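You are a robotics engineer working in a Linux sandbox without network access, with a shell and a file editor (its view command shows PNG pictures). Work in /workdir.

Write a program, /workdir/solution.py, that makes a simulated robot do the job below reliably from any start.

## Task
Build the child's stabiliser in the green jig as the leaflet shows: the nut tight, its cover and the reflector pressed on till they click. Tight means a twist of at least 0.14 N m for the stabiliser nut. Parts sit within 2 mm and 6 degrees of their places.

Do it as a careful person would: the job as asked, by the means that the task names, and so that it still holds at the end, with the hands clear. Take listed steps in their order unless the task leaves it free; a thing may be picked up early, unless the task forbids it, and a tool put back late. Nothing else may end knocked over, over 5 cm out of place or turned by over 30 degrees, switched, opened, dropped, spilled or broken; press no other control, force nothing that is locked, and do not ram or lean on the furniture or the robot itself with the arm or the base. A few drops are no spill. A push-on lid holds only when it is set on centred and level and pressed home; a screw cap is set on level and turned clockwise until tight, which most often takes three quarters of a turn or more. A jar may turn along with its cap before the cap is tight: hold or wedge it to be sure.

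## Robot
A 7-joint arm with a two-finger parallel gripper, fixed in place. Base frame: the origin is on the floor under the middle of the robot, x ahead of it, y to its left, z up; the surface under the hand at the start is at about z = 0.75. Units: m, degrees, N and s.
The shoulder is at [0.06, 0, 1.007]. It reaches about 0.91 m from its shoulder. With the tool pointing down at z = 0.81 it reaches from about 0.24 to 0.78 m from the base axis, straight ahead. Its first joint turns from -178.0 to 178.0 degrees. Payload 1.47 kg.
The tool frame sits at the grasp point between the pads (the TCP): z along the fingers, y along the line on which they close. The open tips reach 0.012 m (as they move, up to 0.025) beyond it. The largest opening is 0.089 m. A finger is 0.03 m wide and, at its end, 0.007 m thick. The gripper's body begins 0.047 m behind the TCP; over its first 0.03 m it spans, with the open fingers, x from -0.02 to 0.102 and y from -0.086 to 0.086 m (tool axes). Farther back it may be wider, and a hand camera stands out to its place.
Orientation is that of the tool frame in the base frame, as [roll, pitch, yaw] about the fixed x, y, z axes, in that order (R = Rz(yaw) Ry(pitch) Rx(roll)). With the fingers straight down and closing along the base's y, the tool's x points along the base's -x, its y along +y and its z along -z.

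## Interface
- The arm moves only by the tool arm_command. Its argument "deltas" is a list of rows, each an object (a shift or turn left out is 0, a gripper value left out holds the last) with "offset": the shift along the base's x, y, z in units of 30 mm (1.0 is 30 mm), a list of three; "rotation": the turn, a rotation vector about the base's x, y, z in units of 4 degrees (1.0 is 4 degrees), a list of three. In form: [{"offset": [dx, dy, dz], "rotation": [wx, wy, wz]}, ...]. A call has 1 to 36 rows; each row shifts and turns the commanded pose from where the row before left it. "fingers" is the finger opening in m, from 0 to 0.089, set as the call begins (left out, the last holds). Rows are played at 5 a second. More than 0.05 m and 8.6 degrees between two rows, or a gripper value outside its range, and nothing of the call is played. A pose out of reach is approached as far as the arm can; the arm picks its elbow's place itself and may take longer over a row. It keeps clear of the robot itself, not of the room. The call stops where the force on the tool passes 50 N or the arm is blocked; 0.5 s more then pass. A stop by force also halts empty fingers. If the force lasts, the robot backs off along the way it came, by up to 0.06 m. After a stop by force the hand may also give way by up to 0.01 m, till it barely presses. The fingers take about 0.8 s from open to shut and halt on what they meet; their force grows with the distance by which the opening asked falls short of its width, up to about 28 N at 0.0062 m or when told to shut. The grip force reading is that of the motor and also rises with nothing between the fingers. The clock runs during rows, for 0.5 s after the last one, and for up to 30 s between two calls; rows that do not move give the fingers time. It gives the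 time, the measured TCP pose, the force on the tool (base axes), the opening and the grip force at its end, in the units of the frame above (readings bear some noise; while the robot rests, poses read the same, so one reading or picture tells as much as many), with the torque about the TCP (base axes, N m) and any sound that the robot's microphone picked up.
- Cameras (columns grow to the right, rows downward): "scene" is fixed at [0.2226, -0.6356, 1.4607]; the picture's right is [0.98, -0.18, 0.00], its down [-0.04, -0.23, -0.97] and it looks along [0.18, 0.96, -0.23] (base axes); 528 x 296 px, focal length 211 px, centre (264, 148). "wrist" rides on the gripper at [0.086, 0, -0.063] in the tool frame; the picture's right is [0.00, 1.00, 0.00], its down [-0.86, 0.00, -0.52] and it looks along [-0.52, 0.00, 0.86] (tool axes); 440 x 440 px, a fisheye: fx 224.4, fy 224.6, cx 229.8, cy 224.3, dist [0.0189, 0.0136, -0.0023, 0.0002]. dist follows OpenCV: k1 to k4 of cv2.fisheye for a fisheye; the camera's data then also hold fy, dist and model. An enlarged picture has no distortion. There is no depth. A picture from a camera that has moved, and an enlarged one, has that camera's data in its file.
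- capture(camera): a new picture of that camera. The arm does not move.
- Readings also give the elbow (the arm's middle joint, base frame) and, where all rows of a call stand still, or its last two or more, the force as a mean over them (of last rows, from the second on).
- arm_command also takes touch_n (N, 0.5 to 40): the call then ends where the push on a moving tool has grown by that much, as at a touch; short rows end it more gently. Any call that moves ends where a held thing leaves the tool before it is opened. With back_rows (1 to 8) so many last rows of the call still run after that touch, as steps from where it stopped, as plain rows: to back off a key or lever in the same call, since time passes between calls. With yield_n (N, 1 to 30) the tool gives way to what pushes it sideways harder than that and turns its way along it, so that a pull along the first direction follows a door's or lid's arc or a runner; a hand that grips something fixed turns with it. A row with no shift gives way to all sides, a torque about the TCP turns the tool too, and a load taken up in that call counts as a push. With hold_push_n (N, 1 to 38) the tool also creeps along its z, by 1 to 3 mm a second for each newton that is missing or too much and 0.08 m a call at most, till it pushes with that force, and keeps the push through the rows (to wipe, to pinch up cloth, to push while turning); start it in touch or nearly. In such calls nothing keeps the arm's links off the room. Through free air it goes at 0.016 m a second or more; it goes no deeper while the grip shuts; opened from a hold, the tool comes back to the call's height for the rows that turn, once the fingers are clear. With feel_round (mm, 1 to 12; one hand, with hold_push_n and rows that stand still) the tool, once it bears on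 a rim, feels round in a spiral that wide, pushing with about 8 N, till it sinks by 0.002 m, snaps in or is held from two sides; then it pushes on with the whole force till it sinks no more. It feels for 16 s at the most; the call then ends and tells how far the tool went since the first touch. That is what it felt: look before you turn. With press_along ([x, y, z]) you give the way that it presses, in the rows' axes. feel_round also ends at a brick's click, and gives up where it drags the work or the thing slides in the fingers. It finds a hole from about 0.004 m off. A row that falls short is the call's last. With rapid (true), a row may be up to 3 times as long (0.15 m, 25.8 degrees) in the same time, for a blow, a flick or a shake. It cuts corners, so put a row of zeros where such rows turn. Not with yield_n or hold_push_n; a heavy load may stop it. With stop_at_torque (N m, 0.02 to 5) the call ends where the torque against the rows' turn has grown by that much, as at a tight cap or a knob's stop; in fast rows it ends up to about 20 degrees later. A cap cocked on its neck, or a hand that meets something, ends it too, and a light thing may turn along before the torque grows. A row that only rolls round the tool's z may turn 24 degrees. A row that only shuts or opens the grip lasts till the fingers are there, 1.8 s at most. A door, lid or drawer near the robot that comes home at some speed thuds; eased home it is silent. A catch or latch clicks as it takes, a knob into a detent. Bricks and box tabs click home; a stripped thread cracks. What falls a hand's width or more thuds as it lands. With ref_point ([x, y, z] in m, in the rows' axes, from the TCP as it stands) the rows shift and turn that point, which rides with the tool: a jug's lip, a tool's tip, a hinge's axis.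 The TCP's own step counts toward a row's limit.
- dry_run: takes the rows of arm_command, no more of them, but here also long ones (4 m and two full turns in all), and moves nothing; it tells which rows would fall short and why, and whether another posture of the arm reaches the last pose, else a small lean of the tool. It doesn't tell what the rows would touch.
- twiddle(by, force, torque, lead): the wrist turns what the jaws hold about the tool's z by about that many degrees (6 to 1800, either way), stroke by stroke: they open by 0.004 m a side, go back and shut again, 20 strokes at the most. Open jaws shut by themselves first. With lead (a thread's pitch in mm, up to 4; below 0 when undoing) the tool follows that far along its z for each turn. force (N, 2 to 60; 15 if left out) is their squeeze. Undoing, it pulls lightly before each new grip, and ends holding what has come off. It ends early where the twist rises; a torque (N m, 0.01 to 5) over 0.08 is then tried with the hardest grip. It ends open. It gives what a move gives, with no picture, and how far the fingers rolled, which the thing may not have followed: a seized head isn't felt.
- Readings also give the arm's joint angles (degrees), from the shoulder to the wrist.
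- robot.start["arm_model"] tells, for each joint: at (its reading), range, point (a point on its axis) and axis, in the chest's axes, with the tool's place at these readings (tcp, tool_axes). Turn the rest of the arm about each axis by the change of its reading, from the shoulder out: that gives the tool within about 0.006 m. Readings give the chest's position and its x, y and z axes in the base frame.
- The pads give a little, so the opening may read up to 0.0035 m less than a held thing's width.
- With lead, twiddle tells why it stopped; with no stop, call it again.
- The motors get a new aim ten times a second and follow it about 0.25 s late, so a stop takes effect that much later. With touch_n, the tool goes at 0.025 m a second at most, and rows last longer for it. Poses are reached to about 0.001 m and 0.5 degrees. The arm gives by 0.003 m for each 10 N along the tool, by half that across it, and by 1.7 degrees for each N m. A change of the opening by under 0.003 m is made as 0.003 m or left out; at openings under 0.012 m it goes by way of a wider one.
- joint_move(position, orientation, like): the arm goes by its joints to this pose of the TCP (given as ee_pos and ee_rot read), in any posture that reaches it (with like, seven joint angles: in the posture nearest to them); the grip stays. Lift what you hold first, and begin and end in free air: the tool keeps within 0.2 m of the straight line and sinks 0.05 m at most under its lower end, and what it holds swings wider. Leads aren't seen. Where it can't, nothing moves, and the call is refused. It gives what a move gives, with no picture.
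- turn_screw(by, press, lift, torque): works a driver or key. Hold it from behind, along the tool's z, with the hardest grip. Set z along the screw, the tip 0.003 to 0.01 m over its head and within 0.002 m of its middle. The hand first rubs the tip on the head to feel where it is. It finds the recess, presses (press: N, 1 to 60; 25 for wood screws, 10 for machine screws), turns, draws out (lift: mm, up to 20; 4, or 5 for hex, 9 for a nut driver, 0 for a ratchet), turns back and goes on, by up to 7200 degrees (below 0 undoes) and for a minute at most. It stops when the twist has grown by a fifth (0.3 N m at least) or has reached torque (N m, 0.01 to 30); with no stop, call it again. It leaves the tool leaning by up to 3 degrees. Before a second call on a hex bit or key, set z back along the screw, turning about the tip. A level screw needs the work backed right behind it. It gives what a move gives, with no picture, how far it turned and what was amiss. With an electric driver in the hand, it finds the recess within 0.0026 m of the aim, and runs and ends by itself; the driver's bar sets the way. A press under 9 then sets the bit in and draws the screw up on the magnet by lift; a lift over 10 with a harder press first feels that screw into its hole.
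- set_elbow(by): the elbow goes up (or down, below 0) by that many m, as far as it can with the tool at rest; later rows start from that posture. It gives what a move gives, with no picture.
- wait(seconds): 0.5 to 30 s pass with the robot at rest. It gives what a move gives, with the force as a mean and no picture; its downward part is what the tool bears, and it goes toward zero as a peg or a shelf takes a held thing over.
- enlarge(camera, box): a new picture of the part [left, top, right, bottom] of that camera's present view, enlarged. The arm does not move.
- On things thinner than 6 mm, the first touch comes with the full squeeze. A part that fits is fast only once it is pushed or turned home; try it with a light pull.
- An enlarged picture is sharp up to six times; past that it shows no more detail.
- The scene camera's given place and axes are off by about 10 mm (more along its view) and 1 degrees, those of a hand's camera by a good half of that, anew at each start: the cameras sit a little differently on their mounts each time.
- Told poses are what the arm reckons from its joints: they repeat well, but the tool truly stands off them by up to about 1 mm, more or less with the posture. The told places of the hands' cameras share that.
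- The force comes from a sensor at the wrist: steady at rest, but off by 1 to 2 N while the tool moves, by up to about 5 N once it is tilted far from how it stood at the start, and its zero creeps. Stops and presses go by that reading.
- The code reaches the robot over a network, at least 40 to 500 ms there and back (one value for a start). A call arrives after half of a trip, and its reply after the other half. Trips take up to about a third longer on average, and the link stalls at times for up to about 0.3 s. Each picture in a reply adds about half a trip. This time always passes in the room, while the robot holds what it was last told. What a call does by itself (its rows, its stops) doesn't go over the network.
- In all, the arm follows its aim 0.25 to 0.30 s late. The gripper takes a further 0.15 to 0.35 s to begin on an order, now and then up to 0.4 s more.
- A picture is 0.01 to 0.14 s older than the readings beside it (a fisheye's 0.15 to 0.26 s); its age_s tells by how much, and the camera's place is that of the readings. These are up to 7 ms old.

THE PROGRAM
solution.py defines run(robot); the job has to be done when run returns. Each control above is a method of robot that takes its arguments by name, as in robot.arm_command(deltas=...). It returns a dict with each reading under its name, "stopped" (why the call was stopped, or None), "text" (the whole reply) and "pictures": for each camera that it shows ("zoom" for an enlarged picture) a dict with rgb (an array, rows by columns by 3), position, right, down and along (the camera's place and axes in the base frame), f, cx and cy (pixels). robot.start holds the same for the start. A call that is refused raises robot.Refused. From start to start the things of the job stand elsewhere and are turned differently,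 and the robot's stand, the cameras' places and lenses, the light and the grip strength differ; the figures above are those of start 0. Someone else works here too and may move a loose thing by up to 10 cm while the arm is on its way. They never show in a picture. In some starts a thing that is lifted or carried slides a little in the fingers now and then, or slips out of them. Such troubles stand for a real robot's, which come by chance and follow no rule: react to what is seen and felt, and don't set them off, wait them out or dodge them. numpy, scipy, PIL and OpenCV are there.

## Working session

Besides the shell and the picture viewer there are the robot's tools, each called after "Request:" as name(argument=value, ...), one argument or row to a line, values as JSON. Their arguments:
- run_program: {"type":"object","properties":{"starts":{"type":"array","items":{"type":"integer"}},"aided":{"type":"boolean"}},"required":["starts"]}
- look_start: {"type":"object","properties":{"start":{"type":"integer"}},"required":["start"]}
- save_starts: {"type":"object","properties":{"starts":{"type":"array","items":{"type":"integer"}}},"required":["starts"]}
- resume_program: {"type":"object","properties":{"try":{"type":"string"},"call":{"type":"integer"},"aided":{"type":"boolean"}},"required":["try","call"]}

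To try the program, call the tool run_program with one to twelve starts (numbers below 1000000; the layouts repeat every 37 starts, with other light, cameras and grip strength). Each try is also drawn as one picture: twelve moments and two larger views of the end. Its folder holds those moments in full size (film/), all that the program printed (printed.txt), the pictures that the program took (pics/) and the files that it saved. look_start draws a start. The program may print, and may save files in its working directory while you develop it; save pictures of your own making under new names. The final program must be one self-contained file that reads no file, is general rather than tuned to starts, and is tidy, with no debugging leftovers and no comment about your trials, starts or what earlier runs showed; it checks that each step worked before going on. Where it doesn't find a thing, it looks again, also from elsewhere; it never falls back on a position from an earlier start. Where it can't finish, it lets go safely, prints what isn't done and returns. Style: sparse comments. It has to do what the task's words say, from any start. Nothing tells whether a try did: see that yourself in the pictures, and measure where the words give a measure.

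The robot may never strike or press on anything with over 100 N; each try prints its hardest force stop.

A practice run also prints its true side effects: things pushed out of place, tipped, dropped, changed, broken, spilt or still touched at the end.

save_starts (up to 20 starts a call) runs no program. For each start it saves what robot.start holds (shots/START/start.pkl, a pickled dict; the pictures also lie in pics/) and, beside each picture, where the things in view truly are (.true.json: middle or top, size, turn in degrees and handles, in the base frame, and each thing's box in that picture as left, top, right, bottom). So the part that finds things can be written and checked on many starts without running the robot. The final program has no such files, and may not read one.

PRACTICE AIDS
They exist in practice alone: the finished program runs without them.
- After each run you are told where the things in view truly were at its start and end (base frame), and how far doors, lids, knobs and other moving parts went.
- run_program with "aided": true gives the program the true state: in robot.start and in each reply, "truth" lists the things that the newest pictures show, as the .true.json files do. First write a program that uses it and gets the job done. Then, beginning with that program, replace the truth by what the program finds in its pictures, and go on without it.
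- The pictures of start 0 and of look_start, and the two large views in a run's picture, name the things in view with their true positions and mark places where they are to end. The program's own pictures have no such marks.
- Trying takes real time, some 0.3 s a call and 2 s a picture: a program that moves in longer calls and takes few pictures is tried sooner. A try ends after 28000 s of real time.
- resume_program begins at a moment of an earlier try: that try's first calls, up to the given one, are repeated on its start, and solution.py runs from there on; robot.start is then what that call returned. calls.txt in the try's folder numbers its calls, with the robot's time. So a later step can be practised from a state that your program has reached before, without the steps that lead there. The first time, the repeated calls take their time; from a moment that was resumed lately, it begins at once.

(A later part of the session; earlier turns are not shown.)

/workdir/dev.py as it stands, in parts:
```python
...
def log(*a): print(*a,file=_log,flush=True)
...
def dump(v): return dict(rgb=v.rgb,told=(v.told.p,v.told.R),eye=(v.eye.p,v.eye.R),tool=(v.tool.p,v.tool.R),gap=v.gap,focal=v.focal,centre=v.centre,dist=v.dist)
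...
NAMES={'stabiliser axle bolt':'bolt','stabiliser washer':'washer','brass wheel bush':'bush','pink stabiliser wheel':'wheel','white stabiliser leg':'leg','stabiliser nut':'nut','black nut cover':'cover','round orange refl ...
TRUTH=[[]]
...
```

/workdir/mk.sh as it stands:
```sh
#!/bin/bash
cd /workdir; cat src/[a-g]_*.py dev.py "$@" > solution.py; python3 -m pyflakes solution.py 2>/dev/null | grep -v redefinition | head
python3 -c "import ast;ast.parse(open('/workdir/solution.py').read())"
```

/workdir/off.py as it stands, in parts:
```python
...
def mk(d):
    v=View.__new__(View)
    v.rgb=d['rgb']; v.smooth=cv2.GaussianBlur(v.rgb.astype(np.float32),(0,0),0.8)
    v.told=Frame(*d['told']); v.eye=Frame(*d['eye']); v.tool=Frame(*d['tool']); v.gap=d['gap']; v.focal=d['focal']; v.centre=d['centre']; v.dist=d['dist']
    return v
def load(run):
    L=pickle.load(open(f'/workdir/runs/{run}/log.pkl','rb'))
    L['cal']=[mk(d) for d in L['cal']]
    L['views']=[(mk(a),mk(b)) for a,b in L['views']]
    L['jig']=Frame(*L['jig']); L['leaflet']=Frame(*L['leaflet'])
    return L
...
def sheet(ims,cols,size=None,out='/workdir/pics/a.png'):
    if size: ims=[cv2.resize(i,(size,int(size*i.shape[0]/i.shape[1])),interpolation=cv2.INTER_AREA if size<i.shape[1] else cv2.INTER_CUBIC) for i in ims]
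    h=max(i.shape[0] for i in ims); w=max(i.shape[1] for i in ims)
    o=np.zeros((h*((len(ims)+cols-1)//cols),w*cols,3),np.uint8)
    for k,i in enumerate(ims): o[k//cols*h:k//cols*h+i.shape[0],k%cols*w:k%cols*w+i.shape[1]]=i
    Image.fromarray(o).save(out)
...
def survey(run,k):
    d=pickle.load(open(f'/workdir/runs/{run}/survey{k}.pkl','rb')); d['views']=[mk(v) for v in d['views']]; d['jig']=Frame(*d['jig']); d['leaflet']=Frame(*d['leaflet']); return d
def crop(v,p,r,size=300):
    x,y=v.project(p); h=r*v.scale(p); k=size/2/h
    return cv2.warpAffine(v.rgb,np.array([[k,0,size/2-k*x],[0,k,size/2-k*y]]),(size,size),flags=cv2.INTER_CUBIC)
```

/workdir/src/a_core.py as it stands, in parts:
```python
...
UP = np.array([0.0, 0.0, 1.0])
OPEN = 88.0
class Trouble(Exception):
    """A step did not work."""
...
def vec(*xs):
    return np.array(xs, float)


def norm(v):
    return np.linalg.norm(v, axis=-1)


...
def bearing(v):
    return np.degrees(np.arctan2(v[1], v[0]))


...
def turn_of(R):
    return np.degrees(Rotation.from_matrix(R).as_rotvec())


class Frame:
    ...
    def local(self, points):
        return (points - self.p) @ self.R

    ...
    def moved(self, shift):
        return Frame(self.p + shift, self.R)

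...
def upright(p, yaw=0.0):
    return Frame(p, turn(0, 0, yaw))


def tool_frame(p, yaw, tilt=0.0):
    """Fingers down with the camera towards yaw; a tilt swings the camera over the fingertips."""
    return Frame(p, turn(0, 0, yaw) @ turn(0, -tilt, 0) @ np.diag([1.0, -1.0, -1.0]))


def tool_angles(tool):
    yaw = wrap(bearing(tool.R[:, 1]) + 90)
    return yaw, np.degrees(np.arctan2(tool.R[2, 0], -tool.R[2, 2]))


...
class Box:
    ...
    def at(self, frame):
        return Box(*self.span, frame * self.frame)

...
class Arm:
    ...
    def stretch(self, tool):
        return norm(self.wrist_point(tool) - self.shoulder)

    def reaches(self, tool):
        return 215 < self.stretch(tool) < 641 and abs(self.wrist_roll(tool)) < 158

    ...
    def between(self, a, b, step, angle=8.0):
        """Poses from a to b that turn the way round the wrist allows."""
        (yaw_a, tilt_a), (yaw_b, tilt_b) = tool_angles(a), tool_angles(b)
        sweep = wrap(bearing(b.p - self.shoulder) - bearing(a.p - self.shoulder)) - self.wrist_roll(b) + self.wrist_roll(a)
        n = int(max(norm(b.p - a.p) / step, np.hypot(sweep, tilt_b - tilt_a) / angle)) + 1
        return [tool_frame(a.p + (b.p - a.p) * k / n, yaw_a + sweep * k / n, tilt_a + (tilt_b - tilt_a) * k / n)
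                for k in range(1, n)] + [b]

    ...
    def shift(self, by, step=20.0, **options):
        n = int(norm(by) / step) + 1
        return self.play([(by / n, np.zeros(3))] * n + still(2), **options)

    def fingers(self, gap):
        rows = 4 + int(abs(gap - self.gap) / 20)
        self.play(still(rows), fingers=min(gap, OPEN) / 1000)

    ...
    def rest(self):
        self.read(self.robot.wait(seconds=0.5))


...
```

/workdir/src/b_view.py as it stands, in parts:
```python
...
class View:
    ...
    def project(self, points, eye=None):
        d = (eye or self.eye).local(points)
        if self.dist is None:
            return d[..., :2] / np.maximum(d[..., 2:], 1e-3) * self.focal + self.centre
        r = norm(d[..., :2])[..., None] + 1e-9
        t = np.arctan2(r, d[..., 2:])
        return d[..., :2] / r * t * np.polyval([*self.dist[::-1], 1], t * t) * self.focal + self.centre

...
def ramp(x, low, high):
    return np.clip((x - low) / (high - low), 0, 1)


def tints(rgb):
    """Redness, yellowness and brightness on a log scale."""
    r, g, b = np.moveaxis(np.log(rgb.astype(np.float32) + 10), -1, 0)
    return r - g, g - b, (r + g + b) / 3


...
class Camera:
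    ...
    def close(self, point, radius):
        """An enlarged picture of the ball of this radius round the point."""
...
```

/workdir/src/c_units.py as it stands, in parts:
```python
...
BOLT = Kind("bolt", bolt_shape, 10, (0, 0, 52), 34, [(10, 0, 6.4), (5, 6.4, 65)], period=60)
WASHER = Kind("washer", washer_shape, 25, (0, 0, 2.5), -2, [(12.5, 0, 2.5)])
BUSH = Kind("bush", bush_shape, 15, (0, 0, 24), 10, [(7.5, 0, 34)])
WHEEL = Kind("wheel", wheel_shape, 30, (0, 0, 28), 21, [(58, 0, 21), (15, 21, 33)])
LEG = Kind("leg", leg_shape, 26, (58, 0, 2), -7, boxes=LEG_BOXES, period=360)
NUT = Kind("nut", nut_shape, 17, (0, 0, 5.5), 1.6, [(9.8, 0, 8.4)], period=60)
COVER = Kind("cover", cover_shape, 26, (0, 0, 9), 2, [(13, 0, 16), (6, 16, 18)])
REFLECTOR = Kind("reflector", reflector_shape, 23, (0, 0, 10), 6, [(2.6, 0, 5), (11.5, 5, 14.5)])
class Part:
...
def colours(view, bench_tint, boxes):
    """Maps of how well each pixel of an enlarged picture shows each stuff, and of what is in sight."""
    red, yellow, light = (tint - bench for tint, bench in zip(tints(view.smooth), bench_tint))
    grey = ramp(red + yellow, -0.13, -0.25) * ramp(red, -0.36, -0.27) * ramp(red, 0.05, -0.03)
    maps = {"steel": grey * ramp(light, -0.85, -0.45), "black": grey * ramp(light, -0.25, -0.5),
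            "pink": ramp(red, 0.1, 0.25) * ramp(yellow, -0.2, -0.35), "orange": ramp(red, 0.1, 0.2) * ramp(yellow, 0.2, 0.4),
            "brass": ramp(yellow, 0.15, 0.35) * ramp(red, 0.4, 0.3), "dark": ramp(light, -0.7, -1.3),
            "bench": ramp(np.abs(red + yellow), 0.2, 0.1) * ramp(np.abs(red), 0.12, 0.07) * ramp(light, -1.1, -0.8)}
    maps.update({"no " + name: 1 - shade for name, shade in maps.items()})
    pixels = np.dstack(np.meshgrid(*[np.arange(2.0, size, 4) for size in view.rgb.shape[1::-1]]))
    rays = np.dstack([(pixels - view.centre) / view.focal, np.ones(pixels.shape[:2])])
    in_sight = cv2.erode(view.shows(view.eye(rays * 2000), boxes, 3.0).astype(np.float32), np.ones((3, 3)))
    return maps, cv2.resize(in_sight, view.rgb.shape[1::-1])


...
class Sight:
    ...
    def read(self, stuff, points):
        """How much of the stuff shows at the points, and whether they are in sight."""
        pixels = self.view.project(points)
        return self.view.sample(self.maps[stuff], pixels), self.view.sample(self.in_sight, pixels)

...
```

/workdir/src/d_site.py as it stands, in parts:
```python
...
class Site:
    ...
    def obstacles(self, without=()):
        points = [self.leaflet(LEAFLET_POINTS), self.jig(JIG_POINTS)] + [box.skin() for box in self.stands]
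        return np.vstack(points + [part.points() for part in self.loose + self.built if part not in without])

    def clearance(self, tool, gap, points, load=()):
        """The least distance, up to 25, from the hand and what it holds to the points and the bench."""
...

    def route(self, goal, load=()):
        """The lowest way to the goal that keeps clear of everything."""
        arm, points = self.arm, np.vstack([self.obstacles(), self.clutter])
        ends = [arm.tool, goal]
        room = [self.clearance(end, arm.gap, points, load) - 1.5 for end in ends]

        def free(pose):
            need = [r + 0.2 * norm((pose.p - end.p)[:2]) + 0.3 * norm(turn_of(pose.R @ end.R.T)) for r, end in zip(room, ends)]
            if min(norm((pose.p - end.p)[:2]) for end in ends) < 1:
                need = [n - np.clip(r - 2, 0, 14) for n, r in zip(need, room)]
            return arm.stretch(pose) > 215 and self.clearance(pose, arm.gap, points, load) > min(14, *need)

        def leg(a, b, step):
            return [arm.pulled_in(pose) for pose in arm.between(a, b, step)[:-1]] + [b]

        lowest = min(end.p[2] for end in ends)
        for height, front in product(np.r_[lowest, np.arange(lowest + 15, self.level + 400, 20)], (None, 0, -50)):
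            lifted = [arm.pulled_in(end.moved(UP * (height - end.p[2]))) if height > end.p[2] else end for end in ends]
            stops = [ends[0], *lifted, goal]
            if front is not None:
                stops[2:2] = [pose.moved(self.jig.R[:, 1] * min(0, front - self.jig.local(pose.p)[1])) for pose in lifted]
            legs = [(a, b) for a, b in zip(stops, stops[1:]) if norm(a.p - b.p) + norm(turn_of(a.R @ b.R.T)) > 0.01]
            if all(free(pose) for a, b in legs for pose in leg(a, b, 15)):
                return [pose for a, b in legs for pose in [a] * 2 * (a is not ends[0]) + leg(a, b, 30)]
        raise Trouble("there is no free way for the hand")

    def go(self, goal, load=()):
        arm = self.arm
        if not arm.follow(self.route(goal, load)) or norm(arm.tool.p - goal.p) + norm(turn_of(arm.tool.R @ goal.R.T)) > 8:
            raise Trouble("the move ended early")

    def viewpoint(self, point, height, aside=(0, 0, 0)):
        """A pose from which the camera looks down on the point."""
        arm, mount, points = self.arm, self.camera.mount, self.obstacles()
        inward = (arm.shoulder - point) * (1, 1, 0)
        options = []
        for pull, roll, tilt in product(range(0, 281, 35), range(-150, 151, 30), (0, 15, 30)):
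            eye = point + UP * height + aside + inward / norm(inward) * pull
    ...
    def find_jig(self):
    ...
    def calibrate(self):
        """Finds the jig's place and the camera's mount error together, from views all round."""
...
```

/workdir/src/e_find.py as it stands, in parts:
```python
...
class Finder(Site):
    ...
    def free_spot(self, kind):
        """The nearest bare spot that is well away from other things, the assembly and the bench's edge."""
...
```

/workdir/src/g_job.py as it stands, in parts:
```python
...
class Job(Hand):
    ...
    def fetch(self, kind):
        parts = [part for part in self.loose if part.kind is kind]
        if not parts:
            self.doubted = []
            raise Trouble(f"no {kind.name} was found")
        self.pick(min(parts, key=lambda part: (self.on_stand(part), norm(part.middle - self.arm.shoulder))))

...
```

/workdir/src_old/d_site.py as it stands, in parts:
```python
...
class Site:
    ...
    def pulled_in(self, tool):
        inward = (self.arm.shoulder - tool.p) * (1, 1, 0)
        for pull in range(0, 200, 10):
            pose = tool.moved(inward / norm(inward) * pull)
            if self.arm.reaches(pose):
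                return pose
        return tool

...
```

```bash
cd /workdir; ls runs; ls runs/021_start7 | head -150 | tr '\n' ' '; tail -60 runs/021_start7/log.txt | cut -c1-200
```

```text
002_start0
003_start0
004_start3
005_start1
005_start13
005_start15
005_start16
005_start18
005_start19
005_start2
005_start3
005_start4
005_start6
006_start0
007_start0
008_start0
009_start0
010_start1
010_start12
010_start13
010_start16
010_start18
010_start2
010_start3
010_start4
010_start6
010_start7
010_start8
010_start9
011_start2
011_start4
012_start4
013_start4
014_start3
014_start4
014_start6
014_start8
015_start8
016_start4
017_start13
017_start2
017_start5
017_start9
018_start13
018_start5
019_start5
020_start13
020_start7
021_start7
calls.txt film film.png log.txt o001_reflector_measure_100.jpg o002_reflector_measure_51.jpg o003_reflector_pinpoint_92.jpg o004_reflector_pinpoint_93.jpg o005_reflector_measure_100.jpg o006_reflector_measure_53.jpg o007_reflector_pinpoint_88.jpg o008_reflector_pinpoint_83.jpg o009_reflector_regauge_53.jpg o010_reflector_regauge_89.jpg o011_bolt_measure_81.jpg o012_bolt_pinpoint_80.jpg o013_bolt_pinpoint_77.jpg o014_bolt_regauge_81.jpg o015_bolt_regauge_90.jpg o016_bolt_regauge_93.jpg o017_bolt_seated_88.jpg o018_washer_measure_95.jpg o019_washer_pinpoint_92.jpg o020_washer_pinpoint_91.jpg o021_washer_regauge_87.jpg o022_washer_regauge_99.jpg o023_washer_regauge_91.jpg o024_washer_seated_77.jpg o025_bush_measure_92.jpg o026_bush_pinpoint_96.jpg o027_bush_pinpoint_98.jpg o028_bush_regauge_100.jpg o029_bush_regauge_96.jpg o030_bush_regauge_98.jpg o031_bush_seated_76.jpg o032_wheel_measure_93.jpg o033_wheel_pinpoint_86.jpg o034_wheel_pinpoint_86.jpg o035_wheel_regauge_93.jpg o036_wheel_regauge_94.jpg o037_wheel_regauge_95.jpg o038_wheel_seated_75.jpg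 o039_washer_measure_97.jpg o040_washer_pinpoint_98.jpg o041_washer_pinpoint_99.jpg o042_washer_regauge_89.jpg o043_washer_regauge_95.jpg o044_washer_regauge_90.jpg o045_washer_seated_81.jpg o046_leg_measure_84.jpg o047_leg_pinpoint_78.jpg o048_leg_pinpoint_75.jpg o049_leg_regauge_91.jpg o050_leg_regauge_97.jpg o051_leg_regauge_98.jpg o052_leg_seated_76.jpg o053_washer_measure_98.jpg o054_washer_pinpoint_92.jpg o055_washer_pinpoint_95.jpg o056_washer_regauge_83.jpg o057_washer_regauge_97.jpg o058_washer_regauge_87.jpg o059_washer_seated_78.jpg o060_nut_measure_100.jpg o061_nut_pinpoint_100.jpg o062_nut_pinpoint_100.jpg o063_nut_regauge_100.jpg o064_nut_regauge_98.jpg o065_nut_regauge_87.jpg o066_nut_seated_90.jpg o067_nut_seated_70.jpg o068_nut_seated_82.jpg o069_cover_measure_100.jpg o070_cover_pinpoint_95.jpg o071_cover_pinpoint_94.jpg o072_cover_regauge_96.jpg o073_cover_regauge_98.jpg o074_cover_regauge_96.jpg o075_cover_seated_100.jpg o076_reflector_measure_41.jpg o077_reflector_measure_42.jpg pics printed.txt solution.py survey1.pkl survey2.pkl survey3.pkl survey4.pkl survey5.pkl v001.pkl v002.pkl v003.pkl v004.pkl v005.pkl v006.pkl v007.pkl v008.pkl v009.pkl v010.pkl v011.pkl v012.pkl v013.pkl v014.pkl v015.pkl v016.pkl v017.pkl v018.pkl v019.pkl v020.pkl v021.pkl v022.pkl v023.pkl v024.pkl v025.pkl v026.pkl v027.pkl v028.pkl v029.pkl v030.pkl v031.pkl v032.pkl v033.pkl v034.pkl v035.pkl v036.pkl v037.pkl v038.pkl v039.pkl v040.pkl v041.pkl v042.pkl v043.pkl v044.pkl v045.pkl v046.pkl v047.pkl v048.pkl v049.pkl v050.pkl v051.pkl v052.pkl v053.pkl v054.pkl v055.pkl v056.pkl v057.pkl v058.pkl v059.pkl v060.pkl v061.pkl   plan_pick cpu 0.1 nut angles [74.  0.] gap 31 room 8.0 pad [ 0.   0.  21.1]
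     o061 pinpoint nut 1.00 [-153.2  -11.8    0.6] lean 0 moved [ 0.  -0.1 -0.4]
     o062 pinpoint nut 1.00 [-153.3  -11.9    0.6] lean 0 moved [ 0.  -0.1 -0. ]
     o063 regauge nut 1.00 [-153.2  -12.3    0.5] lean 0 moved [-0.3  0.2 -0. ]
  regauge cpu 0.1 true-est [-0.3  1.1 -0.1] tilt 0 est 0 gap 16.6
     o064 regauge nut 0.98 [-0.3 -0.4 92. ] lean 0 moved [ 0.1 -0.  -0. ]
  regauge cpu 0.1 true-est [-0.7  1.8  0.5] tilt 0 est 0 gap 16.6
     o065 regauge nut 0.87 [ 0.2 -0.4 78.2] lean 0 moved [-0.  0. -0.]
  regauge cpu 0.1 true-est [-1.1  1.3  0.3] tilt 0 est 0 gap 16.6
   in foot [ 0.3  0.1 73.5] F [-0.4  0.2  0.4] gap 16.6 stopped in row 7: the force on the tool changed by as much as was aske {}
     o066 seated nut 0.91 [-0.4 -0.3 74.1] lean 0 moved [ 0.2 -0.5 -0.1]
   look (array([-0.4, -0.3, 74.1]), np.float32(0.91))
      reply 577.8  {'fingers rolled': 1210.0, 'strokes': 7}
     o067 seated nut 0.71 [-0.2  0.2 68.6] lean 0 moved [-0.  -0.6 -0.2]
   look (array([-0.2,  0.2, 68.6]), np.float32(0.71))
      reply 652.6 the twist at the wrist rose to the torque asked for {'fingers rolled': 934.0, 'strokes': 7}
     o068 seated nut 0.83 [ 0.1  0.  64.8] lean 0 moved [ 0.2  0.2 -0.2]
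   look (array([ 0.1,  0. , 64.8]), np.float32(0.83))
[655s] mount cover
[655s] pick cover
     o069 measure cover 1.00 [-127.6   36.1    0. ] lean 0 moved [-0.1 -0.  -0.1]
  measure cpu 0.2 true-est [-0.6  1.   0.6] tilt 0 est 0
  plan_pick cpu 0.1 cover angles [80.  0.] gap 40 room 8.0 pad [ 0.   0.  17.9]
     o070 pinpoint cover 0.96 [-127.6   36.     1. ] lean 0 moved [-0.1 -0.  -1. ]
     o071 pinpoint cover 0.94 [-127.5   35.9    1. ] lean 0 moved [-0.2 -0.   0. ]
     o072 regauge cover 0.97 [-127.    36.5    0.8] lean 0 moved [0.2 0.2 0.2]
  regauge cpu 0.0 true-est [-0.3  1.2 -0.2] tilt 0 est 0 gap 25.6
     o073 regauge cover 0.98 [ 1.2 -0.8 91.8] lean 1 moved [-0.3 -0.   0.2]
  regauge cpu 0.0 true-est [-0.5  1.2  0.8] tilt 0 est 1 gap 25.6
     o074 regauge cover 0.96 [ 0.5 -0.3 79.5] lean 0 moved [-0.1 -0.   0.1]
  regauge cpu 0.1 true-est [-1.4  1.4  0.2] tilt 0 est 0 gap 25.6
   touch foot [-0.   0.5 66.5] F [-0.8 -0.3  0.9] gap 25.6 stopped in row 12: the force on the tool changed by as much as was ask {}
      reply 694.3  {'heard': 'snap'}
   press foot [ 0.3  1.7 63. ] F [-4.3 -4.3 16.4] gap 25.6  {'heard': 'snap'}
   in foot [ 0.3  1.7 63. ] F [-4.3 -4.3 16.4] gap 25.6  {'heard': 'snap'}
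     o075 seated cover 1.00 [ 0.7 -0.1 65.1] lean 0 moved [-0.6 -0.1  0.9]
   look (array([ 0.7, -0.1, 65.1]), np.float32(1.0))
[699s] mount reflector
[699s] pick reflector
     o076 measure reflector 0.42 [-99.1 -51.7   0. ] lean 0 moved [ 0.9 -0.7  0.2]
     o077 measure reflector 0.43 [-103.9  -49.2    1.3] lean 29 moved [ 0.7 -0.6  0.2]
  TROUBLE in measure the reflector is not where it seemed to be
  TROUBLE in pick the reflector is not where it seemed to be
  TROUBLE in mount the reflector is not where it seemed to be
[702s] recover
  survey cpu 1.7 refl[389,44,1]^29 clutter 609
[730s] mount reflector
[730s] pick reflector
  TROUBLE in measure the reflector is not where it seemed to be
  TROUBLE in pick the reflector is not where it seemed to be
  TROUBLE in mount the reflector is not where it seemed to be
[733s] recover
  survey cpu 1.7 refl[271,21,0] clutter 653
[758s] mount reflector
[758s] pick reflector
  TROUBLE in measure the reflector is not where it seemed to be
  TROUBLE in pick the reflector is not where it seemed to be
  TROUBLE in mount the reflector is not where it seemed to be
[766s] recover
  survey cpu 1.6 refl[305,-47,1]^29 clutter 661
```

```bash
cd /workdir; python3 -c "
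from off import *
fs=['o001_reflector_measure_100','o009_reflector_regauge_53','o010_reflector_regauge_89','o076_reflector_measure_41']
sheet([np.array(Image.open('runs/021_start7/'+f+'.jpg')) for f in fs],4,300)
"; head -40 runs/021_start7/log.txt | cut -c1-180
```

```text
  calibrate cpu 3.9 (array([460.2, 416.2, 749.3]), np.float64(-45.0))
  survey cpu 46.5 bolt[102,-83,0] wash[318,-51,20] wash[273,-57,20] wash[230,-65,20] bush[45,-84,0] whee[-324,-5,0] leg[250,28,20] nut[-153,-11,0] cove[-127,37,0] refl[97,-9,8] clu
  plan_pick cpu 32.5 reflector None
[64s] pick reflector
     o001 measure reflector 1.00 [ 96.  -10.1   7.7] lean 0 moved [-0.1  0.   0.3]
     o002 measure reflector 0.51 [ 93.3 -14.    9.2] lean 29 moved [-0.4  0.7 -0. ]
  measure cpu 0.4 true-est [-0.9  0.9  0.8] tilt 0 est 0
  plan_pick cpu 0.9 reflector angles [130.   0.] gap 37 room 5.7 pad [ 0.   0.  20.9]
     o003 pinpoint reflector 0.92 [ 96.1 -10.2   8.3] lean 0 moved [-0.  -0.1 -0.6]
     o004 pinpoint reflector 0.93 [ 96.1 -10.3   8.3] lean 0 moved [-0.1 -0.1 -0. ]
  TROUBLE in regauge the reflector is not in the fingers
  TROUBLE in pick the reflector is not in the fingers
[115s] recover
  survey cpu 30.9 bolt[102,-83,0] wash[318,-51,20] wash[273,-57,20] wash[228,-63,20] bush[45,-84,0] whee[-324,-5,0] leg[250,31,20] nut[-153,-11,0] cove[-129,37,0] refl[40,-5,8] clu
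[144s] pick reflector
     o005 measure reflector 1.00 [42.  -6.2  7.7] lean 0 moved [ 0.1 -0.1  0.3]
     o006 measure reflector 0.53 [39.3 -9.6  9.2] lean 29 moved [-0.2  0.2  0.1]
  measure cpu 0.3 true-est [-0.4  0.9  0.7] tilt 0 est 0
  plan_pick cpu 0.8 reflector angles [120.   0.] gap 37 room 5.7 pad [ 0.   0.  20.9]
     o007 pinpoint reflector 0.89 [41.9 -6.3  8.3] lean 0 moved [-0.  -0.1 -0.6]
     o008 pinpoint reflector 0.83 [41.9 -6.5  8.4] lean 0 moved [-0.1 -0.2 -0. ]
     o009 regauge reflector 0.54 [41.9 -6.1  8.2] lean 0 moved [ 0.3 -0.  -0. ]
     o010 regauge reflector 0.90 [44.1 -6.5  7.3] lean 4 moved [ 0.3  0.  -0.4]
  regauge cpu 0.4 true-est [-1.5  2.1  2.1] tilt 1 est 4 gap 22.4
[195s] put_down
[205s] mount bolt
[205s] pick bolt
     o011 measure bolt 0.81 [102.8 -83.4   0. ] lean 0 moved [-0.3  0.2 -0.1]
  measure cpu 0.2 true-est [-0.8  0.5  0.2] tilt 0 est 0
  plan_pick cpu 0.1 bolt angles [90.  0.] gap 24 room 8.0 pad [ 0.   0.  10.9]
     o012 pinpoint bolt 0.80 [102.8 -83.5   1.1] lean 0 moved [-0.  -0.  -1.1]
     o013 pinpoint bolt 0.77 [102.8 -83.5   1.2] lean 0 moved [-0. -0. -0.]
     o014 regauge bolt 0.82 [103.6 -83.    1. ] lean 0 moved [0.1 0.3 0.1]
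  regauge cpu 0.1 true-est [-0.7  0.7  0.2] tilt 0 est 0 gap 9.9
     o015 regauge bolt 0.91 [-0.6 -0.5 33.2] lean 0 moved [ 0.1 -0.1  0. ]
  regauge cpu 0.1 true-est [-0.6  0.8  0. ] tilt 0 est 0 gap 9.9
     o016 regauge bolt 0.94 [-0.2 -0.7 20. ] lean 0 moved [0. 0. 0.]
  regauge cpu 0.1 true-est [-0.7  1.3  0.1] tilt 0 est 0 gap 9.9
   in foot [-0.3  0.8 13.1] F [ 0.  -0.1  0.5] gap 9.9 stopped in row 9: the force on the tool changed by as much as was aske {}
     o017 seated bolt 0.89 [-0.1  0.1 13.1] lean 0 moved [0.1 0.  0.1]
```

View /workdir/pics/a.png

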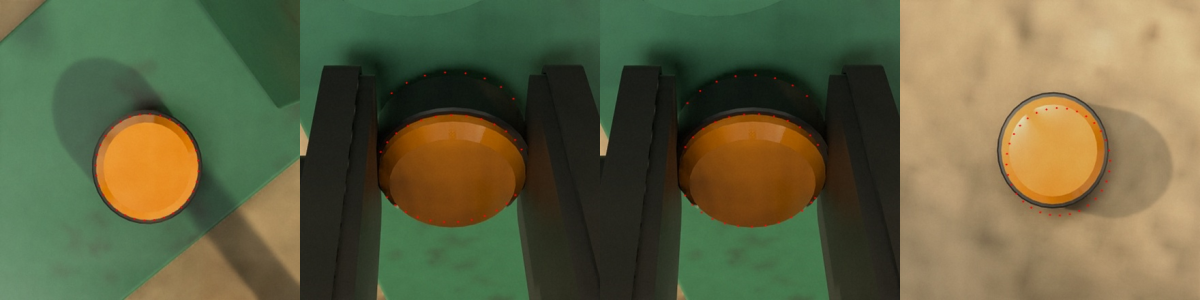

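```bash
cd /workdir; cat > t1.py <<'E'
from off import *
d=survey('021_start7',3)
ims=[v.rgb for v in d['views']]
print(ims[0].shape,d['tint'])
sheet(ims,4,400)
a,F0,F1=pickle.load(open('runs/021_start7/v076.pkl','rb')); v=mk(a)
T=np.dstack(tints(v.smooth))-d['tint']
c=v.project(Frame(*F1)(0,0,14)).astype(int)
print(c,v.rgb.shape)
for dx in range(-90,81,15): print(dx,v.rgb[c[1]-15,c[0]+dx],T[c[1]-15,c[0]+dx])
E
python3 t1.py
```

```text
(440, 440, 3) [0.16 0.3  4.9 ]
[231 238] (440, 440, 3)
-90 [162 138 106] [-0.01 -0.03 -0.04]
-75 [220 160  73] [0.15 0.42 0.09]
-60 [221 170  95] [0.09 0.24 0.19]
-45 [220 166  86] [0.11 0.31 0.15]
-30 [218 158  71] [0.14 0.42 0.09]
-15 [221 160  71] [0.14 0.45 0.08]
0 [219 159  67] [0.14 0.48 0.07]
15 [219 159  67] [0.14 0.48 0.07]
30 [220 159  69] [0.15 0.46 0.08]
45 [219 159  70] [0.14 0.46 0.07]
60 [192 111  29] [ 0.34  0.87 -0.33]
75 [101  83  62] [ 0.01 -0.02 -0.42]
```

View /workdir/pics/a.png

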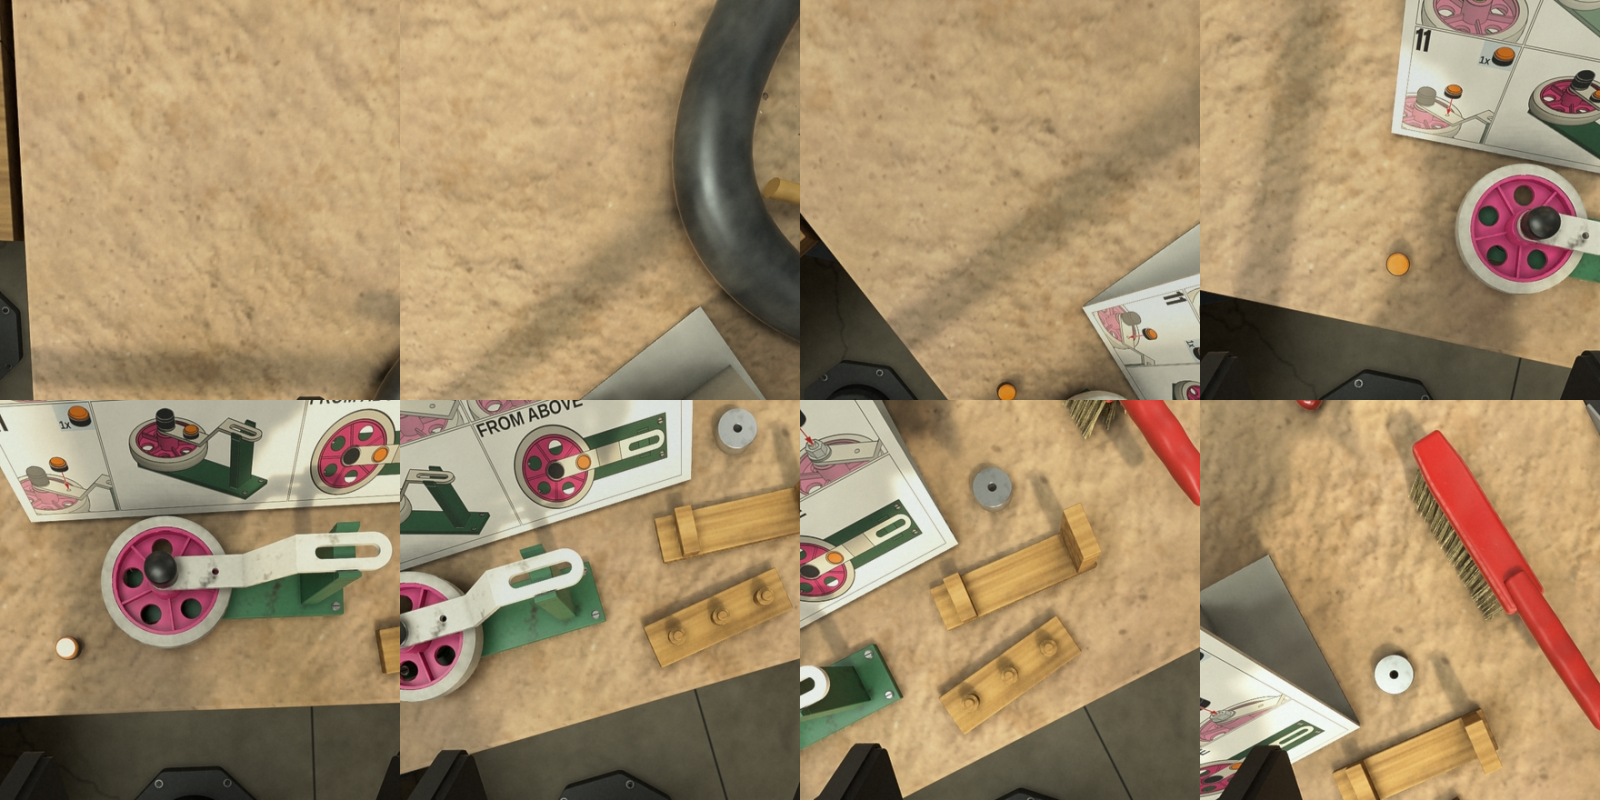

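```bash
cd /workdir; cp -r src src_021; python3 - <<'E'
import re
p='src/d_site.py'; s=open(p).read()
a=s.index('    def route('); b=s.index('    def go(')
s=s[:a]+'''    def route(self, goal, load=()):
        """A way to the goal that rises only where something is in the way; a load is carried low."""
        arm, points, step = self.arm, np.vstack([self.obstacles(), self.clutter]), 20 if load else 26
        ends = [arm.tool, goal]
        room = [self.clearance(end, arm.gap, points, load) - 1.5 for end in ends]

        def free(pose):
            need = [r + 0.2 * norm((pose.p - end.p)[:2]) + 0.3 * norm(turn_of(pose.R @ end.R.T)) for r, end in zip(room, ends)]
            if min(norm((pose.p - end.p)[:2]) for end in ends) < 1:
                need = [n - np.clip(r - 2, 0, 14) for n, r in zip(need, room)]
            return arm.stretch(pose) > 215 and self.clearance(pose, arm.gap, points, load) > min(14, *need)

        def lifted(pose, z):
            return pose if any(pose is end and z == end.p[2] for end in ends) else arm.pulled_in(pose.moved(UP * (z - pose.p[2])))

        def lowest(pose):
            floor = min(end.p[2] for end in ends) if load and pose not in ends else pose.p[2]
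            return next((z for z in np.arange(floor, self.level + 450, 7) if pose in ends or free(lifted(pose, z))), np.inf)

        ways = []
        for front in (np.inf, 0, -50):
            stops = [ends[0]] + [end.moved(self.jig.R[:, 1] * (front - self.jig.local(end.p)[1]))
                                 for end in ends if self.jig.local(end.p)[1] > front + 10] + [goal]
            track = [ends[0]] + [pose for a, b in zip(stops, stops[1:]) for pose in arm.between(a, b, step)]
            heights, k = np.array([lowest(pose) for pose in track]), np.arange(len(track))
            heights = (heights - 1.5 * step * np.maximum(np.abs(k - k[:, None]) - 1, 0)).max(1)
            for extra in (0, 15, 40, 80) if np.isfinite(heights).all() else ():
                stops = [ends[0]] + [lifted(pose, z + extra) for pose, z in zip(track, heights)] + [goal]
                way = [pose for a, b in zip(stops, stops[1:]) for pose in arm.between(a, b, step + 1, 8.3)]
                if all(free(pose) for pose in way):
                    ways.append((heights.max() + extra + 4 * len(way), way))
                    break
        if not ways:
            raise Trouble("there is no free way for the hand")
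        return min(ways, key=lambda way: way[0])[1]

'''+s[b:]
open(p,'w').write(s)
p='src/c_units.py'; s=open(p).read()
s=s.replace('"orange": ramp(red, 0.1, 0.2) * ramp(yellow, 0.2, 0.4)','"orange": ramp(red, 0.02, 0.1) * ramp(yellow, 0.12, 0.3)')
open(p,'w').write(s)
E
cat > d1.py <<'E'

def run(robot):
    job=Job(robot); arm=job.arm
    job.find_jig(); job.calibrate(); job.survey()
    rng=np.random.default_rng(int(job.jig.p[0]*10)); data=[]
    def state(): return dict(jig=(job.jig.p,job.jig.R),leaflet=(job.leaflet.p,job.leaflet.R),tint=job.bench_tint,clutter=job.clutter,
        loose=[(p.kind.name,p.frame.p,p.frame.R) for p in job.loose],stands=[(b.span,b.frame.p,b.frame.R) for b in job.stands])
    for kind in (COVER,REFLECTOR,NUT,BUSH,BOLT,WASHER,LEG,WHEEL):
        try:
            job.fetch(kind)
            spot=job.free_spot(kind)+UP*70
            tool=arm.tool; yaw,tilt=tool_angles(tool)
            R=tool_frame(spot,yaw,rng.choice([40,55]) if kind not in (WHEEL,LEG) else tilt).R
            F=Frame(spot,R)
            if not arm.reaches(F): F=tool_frame(spot,bearing(spot-arm.shoulder),45 if kind not in (WHEEL,LEG) else tilt)
            job.go(F,[box.at(job.grip) for box in kind.boxes])
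            job.held=None; arm.fingers(OPEN); arm.rest()
            job.go(job.viewpoint(spot-UP*70,330)); top=job.camera.close(spot-UP*70,175)
            t=[x for x in TRUTH[0] if NAMES.get(x['name'])==kind.name]
            x=min(t,key=lambda x:norm(vec(*x['centre'])*1e3-spot)); c=vec(*x['centre'])*1e3
            views=[]
            for k in range(3):
                job.go(job.viewpoint(c,160,upright((0,0,0),job.jig.yaw-90+120*k)(70,0,0)))
                views.append(dump(job.camera.close(c,kind.size*1.2+30)))
            t=[x for x in TRUTH[0] if NAMES.get(x['name'])==kind.name]
            x=min(t,key=lambda x:norm(vec(*x['centre'])*1e3-spot))
            data.append(dict(kind=kind.name,top=dump(top),views=views,truth=x,spot=spot,**state()))
            log('DROP',kind.name,(c-spot),x['tilt'],x)
            job.loose.append(Part(kind,Frame(c-kind.middle*(1,1,0)-UP*(c[2]-job.level))))
            pickle.dump(data,open('drops.pkl','wb'))
        except (Trouble,ValueError) as e:
            log('SKIP',kind.name,e); job.held=None; arm.fingers(OPEN); arm.shift(UP*60)
E
./mk.sh d1.py
```

```text
(no output)
```

Request:
run_program(
  starts=[0,7,9,13],
  aided=true,
)

```text
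start 0: the program ran to its end; ended at 410 s after 192 calls; force stops 0; side effects: none; picture: runs/022_start0/film.png
truly, at the start (base frame, m): stabiliser axle bolt middle [0.354, 0.504, 0.782], turned -68.0 degrees; brass wheel bush middle [0.424, 0.278, 0.767], turned -174.0 degrees; pink stabiliser wheel middle [0.371, 0.655, 0.766], turned -114.0 degrees; white stabiliser leg middle [0.699, 0.15, 0.79], turned -46.0 degrees; stabiliser nut middle [0.267, 0.482, 0.754], turned 152.0 degrees; black nut cover middle [0.393, 0.458, 0.759], turned -144.0 degrees; round orange reflector middle [0.473, 0.3, 0.765], turned 63.0 degrees; stabiliser leaflet middle [0.625, 0.425, 0.883], turned -44.0 degrees
truly, at the end (base frame, m): stabiliser axle bolt middle [0.255, 0.555, 0.757], turned 34.0 degrees; stabiliser washer middle [0.395, 0.475, 0.751], turned -113.0 degrees; brass wheel bush middle [0.37, 0.314, 0.757], turned -151.0 degrees; pink stabiliser wheel middle [0.371, 0.654, 0.766], turned -114.0 degrees; white stabiliser leg middle [0.7, 0.149, 0.79], turned -46.0 degrees; stabiliser nut middle [0.174, 0.587, 0.754], turned 138.0 degrees; round orange reflector middle [0.351, 0.464, 0.757], turned -14.0 degrees; stabiliser leaflet middle [0.625, 0.425, 0.883], turned -44.0 degrees

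start 7: the program ran to its end; ended at 407 s after 184 calls; force stops 1, the hardest at 50 N; side effects: none; picture: runs/022_start7/film.png
truly, at the start (base frame, m): stabiliser axle bolt middle [0.473, 0.285, 0.782], turned -65.0 degrees; stabiliser washer middle [0.576, 0.21, 0.771], turned -37.0 degrees; brass wheel bush middle [0.431, 0.325, 0.767], turned -60.0 degrees; pink stabiliser wheel middle [0.225, 0.644, 0.766], turned -155.0 degrees; stabiliser washer middle [0.612, 0.183, 0.771], turned -37.0 degrees; white stabiliser leg middle [0.707, 0.205, 0.79], turned -49.0 degrees; stabiliser washer middle [0.648, 0.156, 0.771], turned -37.0 degrees; stabiliser nut middle [0.343, 0.517, 0.754], turned 164.0 degrees; black nut cover middle [0.395, 0.533, 0.759], turned 15.0 degrees; round orange reflector middle [0.52, 0.342, 0.765], turned 111.0 degrees; washer peg board middle [0.612, 0.183, 0.762], turned -37.0 degrees
truly, at the end (base frame, m): stabiliser axle bolt middle [0.334, 0.569, 0.757], turned -13.0 degrees; stabiliser washer middle [0.664, 0.304, 0.751], turned -97.0 degrees; brass wheel bush middle [0.39, 0.379, 0.757], turned 35.0 degrees; pink stabiliser wheel middle [0.225, 0.644, 0.766], turned -153.0 degrees; white stabiliser leg middle [0.71, 0.201, 0.79], turned -47.0 degrees; stabiliser nut middle [0.312, 0.699, 0.754], turned -13.0 degrees; black nut cover middle [0.28, 0.567, 0.759], turned 10.0 degrees; round orange reflector middle [0.295, 0.523, 0.757], turned -107.0 degrees; stabiliser leaflet middle [0.634, 0.486, 0.883], turned -44.0 degrees

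start 9: the program ran to its end; ended at 425 s after 200 calls; force stops 0; side effects: hand brush tipped; hand brush was pushed out of place; picture: runs/022_start9/film.png
truly, at the start (base frame, m): stabiliser axle bolt middle [0.291, 0.756, 0.782], turned 48.0 degrees; stabiliser washer middle [0.376, 0.258, 0.771], turned -37.0 degrees; brass wheel bush middle [0.205, 0.535, 0.767], turned 127.0 degrees; pink stabiliser wheel middle [0.09, 0.636, 0.766], turned -61.0 degrees; stabiliser washer middle [0.412, 0.231, 0.771], turned -37.0 degrees; white stabiliser leg middle [0.499, 0.267, 0.79], turned -45.0 degrees; stabiliser washer middle [0.448, 0.204, 0.771], turned -37.0 degrees; stabiliser nut middle [0.244, 0.723, 0.754], turned 144.0 degrees; black nut cover middle [0.132, 0.49, 0.759], turned 134.0 degrees; round orange reflector middle [0.613, 0.207, 0.757], turned -177.0 degrees
truly, at the end (base frame, m): stabiliser axle bolt middle [0.193, 0.585, 0.757], turned -120.0 degrees; stabiliser washer middle [0.472, 0.161, 0.751], turned -173.0 degrees; brass wheel bush middle [0.253, 0.564, 0.757], turned 33.0 degrees; pink stabiliser wheel middle [0.549, 0.128, 0.778], turned -63.0 degrees; stabiliser washer middle [0.412, 0.231, 0.771], turned -37.0 degrees; white stabiliser leg middle [0.503, 0.262, 0.79], turned -47.0 degrees; stabiliser washer middle [0.448, 0.204, 0.771], turned -37.0 degrees; black nut cover middle [0.18, 0.536, 0.759], turned -67.0 degrees; leg rest middle [0.495, 0.271, 0.778], turned -45.0 degrees; washer peg board middle [0.412, 0.231, 0.762], turned -37.0 degrees; reflector rest middle [0.601, 0.29, 0.756], turned -46.0 degrees; hand brush middle [0.649, 0.271, 0.78], turned 37.0 degrees; stabiliser leaflet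 middle [0.447, 0.517, 0.883], turned -47.0 degrees; dried mud crumb middle [0.904, 0.302, 0.753], turned 100.0 degrees; dried mud crumb middle [0.92, 0.322, 0.753], turned 113.0 degrees; dried mud crumb middle [0.932, 0.281, 0.753], turned -11.0 degrees

start 13: the program ran to its end; ended at 411 s after 184 calls; force stops 0; side effects: none; picture: runs/022_start13/film.png
truly, at the start (base frame, m): stabiliser axle bolt middle [0.431, 0.414, 0.782], turned 42.0 degrees; stabiliser washer middle [0.527, 0.315, 0.771], turned -35.0 degrees; brass wheel bush middle [0.354, 0.478, 0.767], turned -90.0 degrees; pink stabiliser wheel middle [0.211, 0.784, 0.766], turned -103.0 degrees; stabiliser washer middle [0.564, 0.289, 0.771], turned -35.0 degrees; white stabiliser leg middle [0.648, 0.341, 0.79], turned -54.0 degrees; stabiliser nut middle [0.395, 0.616, 0.754], turned -59.0 degrees; black nut cover middle [0.366, 0.725, 0.759], turned 17.0 degrees
truly, at the end (base frame, m): stabiliser axle bolt middle [0.293, 0.546, 0.757], turned 27.0 degrees; brass wheel bush middle [0.348, 0.482, 0.757], turned 32.0 degrees; pink stabiliser wheel middle [0.213, 0.785, 0.766], turned -101.0 degrees; white stabiliser leg middle [0.645, 0.337, 0.79], turned -60.0 degrees; stabiliser nut middle [0.306, 0.624, 0.754], turned -152.0 degrees; black nut cover middle [0.354, 0.626, 0.759], turned 15.0 degrees; stabiliser leaflet middle [0.592, 0.606, 0.883], turned -45.0 degrees; hub lock nut middle [-0.191, 0.721, 0.754], turned 45.0 degrees
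```

```bash
cd /workdir; for k in 0 7 9 13; do echo == $k; grep -E "DROP|SKIP|reply" runs/022_start$k/log.txt | cut -c1-110; done; grep DROP runs/022_start0/log.txt | head -1;  grep -B8 -A3 "force on the tool" runs/022_start7/log.txt | cut -c1-200; cat > t1.py <<'E'
from off import *
ims=[]
for k in (0,7,9,13):
    D=pickle.load(open(f'runs/022_start{k}/drops.pkl','rb'))
    for d in D:
        if d['kind'] in ('cover','reflector'):
            c=np.array(d['truth']['centre'])*1e3
            for v in d['views']: ims.append(crop(mk(v),c,22,220))
sheet(ims,6)
E
python3 t1.py
```

```text
== 0
DROP cover [-23.1  61.1 -60.9] 180 {'name': 'black nut cover', 'centre': [0.323, 0.472, 0.759], 'size': [0.026
DROP reflector [ -7.9  65.8 -62.9] 180 {'name': 'round orange reflector', 'centre': [0.351, 0.464, 0.757], 'si
DROP nut [-70.3  48.8 -65.9] 180 {'name': 'stabiliser nut', 'centre': [0.174, 0.587, 0.754], 'size': [0.017, 0
DROP bush [ 23.9 -71.4 -62.9] 90 {'name': 'brass wheel bush', 'centre': [0.37, 0.314, 0.757], 'size': [0.015, 
DROP bolt [ -8.4 -15.  -62.9] 94 {'name': 'stabiliser axle bolt', 'centre': [0.255, 0.555, 0.757], 'size': [0.
DROP washer [ 42.5  83.2 -68.9] 180 {'name': 'stabiliser washer', 'centre': [0.395, 0.475, 0.751], 'size': [0.
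SKIP leg there is no free spot on the bench
SKIP wheel there is no free spot on the bench
== 7
DROP cover [  3.7  29.2 -61. ] 0 {'name': 'black nut cover', 'centre': [0.28, 0.567, 0.759], 'size': [0.026, 0
DROP reflector [-57.7  74.3 -63. ] 0 {'name': 'round orange reflector', 'centre': [0.295, 0.523, 0.757], 'size
DROP nut [-34.3 129.4 -66. ] 180 {'name': 'stabiliser nut', 'centre': [0.312, 0.699, 0.754], 'size': [0.017, 0
DROP bush [ 43.7 -76.1 -63. ] 90 {'name': 'brass wheel bush', 'centre': [0.39, 0.379, 0.757], 'size': [0.015, 
DROP bolt [-12.3  -0.6 -63. ] 94 {'name': 'stabiliser axle bolt', 'centre': [0.334, 0.569, 0.757], 'size': [0.
      reply 348.1 stopped in row 19: the force on the tool passed its limit at 50 N (the readings are from aft
SKIP washer the move ended early
      reply 351.0  {'stops so far': '1, the hardest at 50 N'}
      reply 352.9  {'stops so far': '1, the hardest at 50 N'}
      reply 355.4  {'stops so far': '1, the hardest at 50 N'}
      reply 360.5  {'stops so far': '1, the hardest at 50 N'}
      reply 365.1  {'stops so far': '1, the hardest at 50 N'}
      reply 369.8  {'stops so far': '1, the hardest at 50 N'}
      reply 371.4  {'stops so far': '1, the hardest at 50 N'}
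      reply 373.5  {'stops so far': '1, the hardest at 50 N'}
      reply 375.9  {'stops so far': '1, the hardest at 50 N'}
SKIP leg there is no free spot on the bench
      reply 379.0  {'stops so far': '1, the hardest at 50 N'}
      reply 380.9  {'stops so far': '1, the hardest at 50 N'}
      reply 387.8  {'stops so far': '1, the hardest at 50 N'}
      reply 390.7  {'stops so far': '1, the hardest at 50 N'}
      reply 393.1  {'stops so far': '1, the hardest at 50 N'}
      reply 396.0  {'stops so far': '1, the hardest at 50 N'}
      reply 397.7  {'stops so far': '1, the hardest at 50 N'}
      reply 400.2  {'stops so far': '1, the hardest at 50 N'}
      reply 402.6  {'stops so far': '1, the hardest at 50 N'}
SKIP wheel there is no free spot on the bench
      reply 405.3  {'stops so far': '1, the hardest at 50 N'}
      reply 407.2  {'stops so far': '1, the hardest at 50 N'}
== 9
DROP cover [ 30.2  -6.6 -60.4] 180 {'name': 'black nut cover', 'centre': [0.179, 0.542, 0.759], 'size': [0.026
DROP reflector [ 35.4 120.3 -62.4] 89 {'name': 'round orange reflector', 'centre': [1.186, 0.991, 0.762], 'siz
DROP nut [ 12.7  60.3 -65.4] 180 {'name': 'stabiliser nut', 'centre': [0.206, 0.679, 0.754], 'size': [0.017, 0
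DROP bush [ 66.1 -35.6 -62.4] 90 {'name': 'brass wheel bush', 'centre': [0.253, 0.564, 0.757], 'size': [0.015,
DROP bolt [  6.1 -14.6 -62.4] 94 {'name': 'stabiliser axle bolt', 'centre': [0.193, 0.585, 0.757], 'size': [0.
DROP washer [-58.9  19.3 -68.4] 180 {'name': 'stabiliser washer', 'centre': [0.472, 0.161, 0.751], 'size': [0.
SKIP leg there is no free spot on the bench
DROP wheel [ -1.1   5.4 -41.4] 13 {'name': 'pink stabiliser wheel', 'centre': [0.549, 0.128, 0.778], 'size': [
== 13
DROP cover [ 34.8  31.6 -60.5] 180 {'name': 'black nut cover', 'centre': [0.346, 0.619, 0.759], 'size': [0.026
DROP reflector [ 23.6  12.4 -62.5] 180 {'name': 'round orange reflector', 'centre': [0.692, 0.206, 0.757], 'si
DROP nut [-11.6  68.4 -65.5] 0 {'name': 'stabiliser nut', 'centre': [0.306, 0.624, 0.754], 'size': [0.017, 0.0
DROP bush [ 43.1 -60.8 -62.5] 90 {'name': 'brass wheel bush', 'centre': [0.348, 0.482, 0.757], 'size': [0.015,
DROP bolt [  0.8  -9.5 -62.5] 94 {'name': 'stabiliser axle bolt', 'centre': [0.293, 0.546, 0.757], 'size': [0.
DROP washer [  9.5  51.5 -62.5] 148 {'name': 'stabiliser washer', 'centre': [0.563, 0.423, 0.757], 'size': [0.
SKIP leg the leg is not where it seemed to be
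SKIP wheel there is no free spot on the bench
DROP cover [-23.1  61.1 -60.9] 180 {'name': 'black nut cover', 'centre': [0.323, 0.472, 0.759], 'size': [0.026, 0.026, 0.018], 'yaw': -168.0, 'tilt': 180, 'foot_top_z': [0.75, 0.768]}
[321s] pick washer
     o022 measure washer 0.96 [228.2 -64.2  19.7] lean 0 moved [0.1 0.1 0.4]
  measure cpu 0.3 true-est [-0.2  0.5  0.1] tilt 0 est 0
  plan_pick cpu 0.3 washer angles [150.   0.] gap 39 room 7.7 pad [ 0.   0.  20.4]
     o023 pinpoint washer 0.90 [228.4 -64.4  19.9] lean 0 moved [-0.2 -0.3 -0.2]
     o024 pinpoint washer 0.94 [228.4 -64.6  19.9] lean 0 moved [ 0.  -0.1 -0. ]
     o025 regauge washer 0.82 [228.8 -65.3  20.1] lean 0 moved [-0.2 -0.  -0. ]
  regauge cpu 0.1 true-est [0.1 0.7 0.7] tilt 1 est 0 gap 24.3
      reply 348.1 stopped in row 19: the force on the tool passed its limit at 50 N (the readings are from after the stop); the  {'stops so far': '1, the hardest at 50 N'}
SKIP washer the move ended early
      reply 351.0  {'stops so far': '1, the hardest at 50 N'}
      reply 352.9  {'stops so far': '1, the hardest at 50 N'}
```

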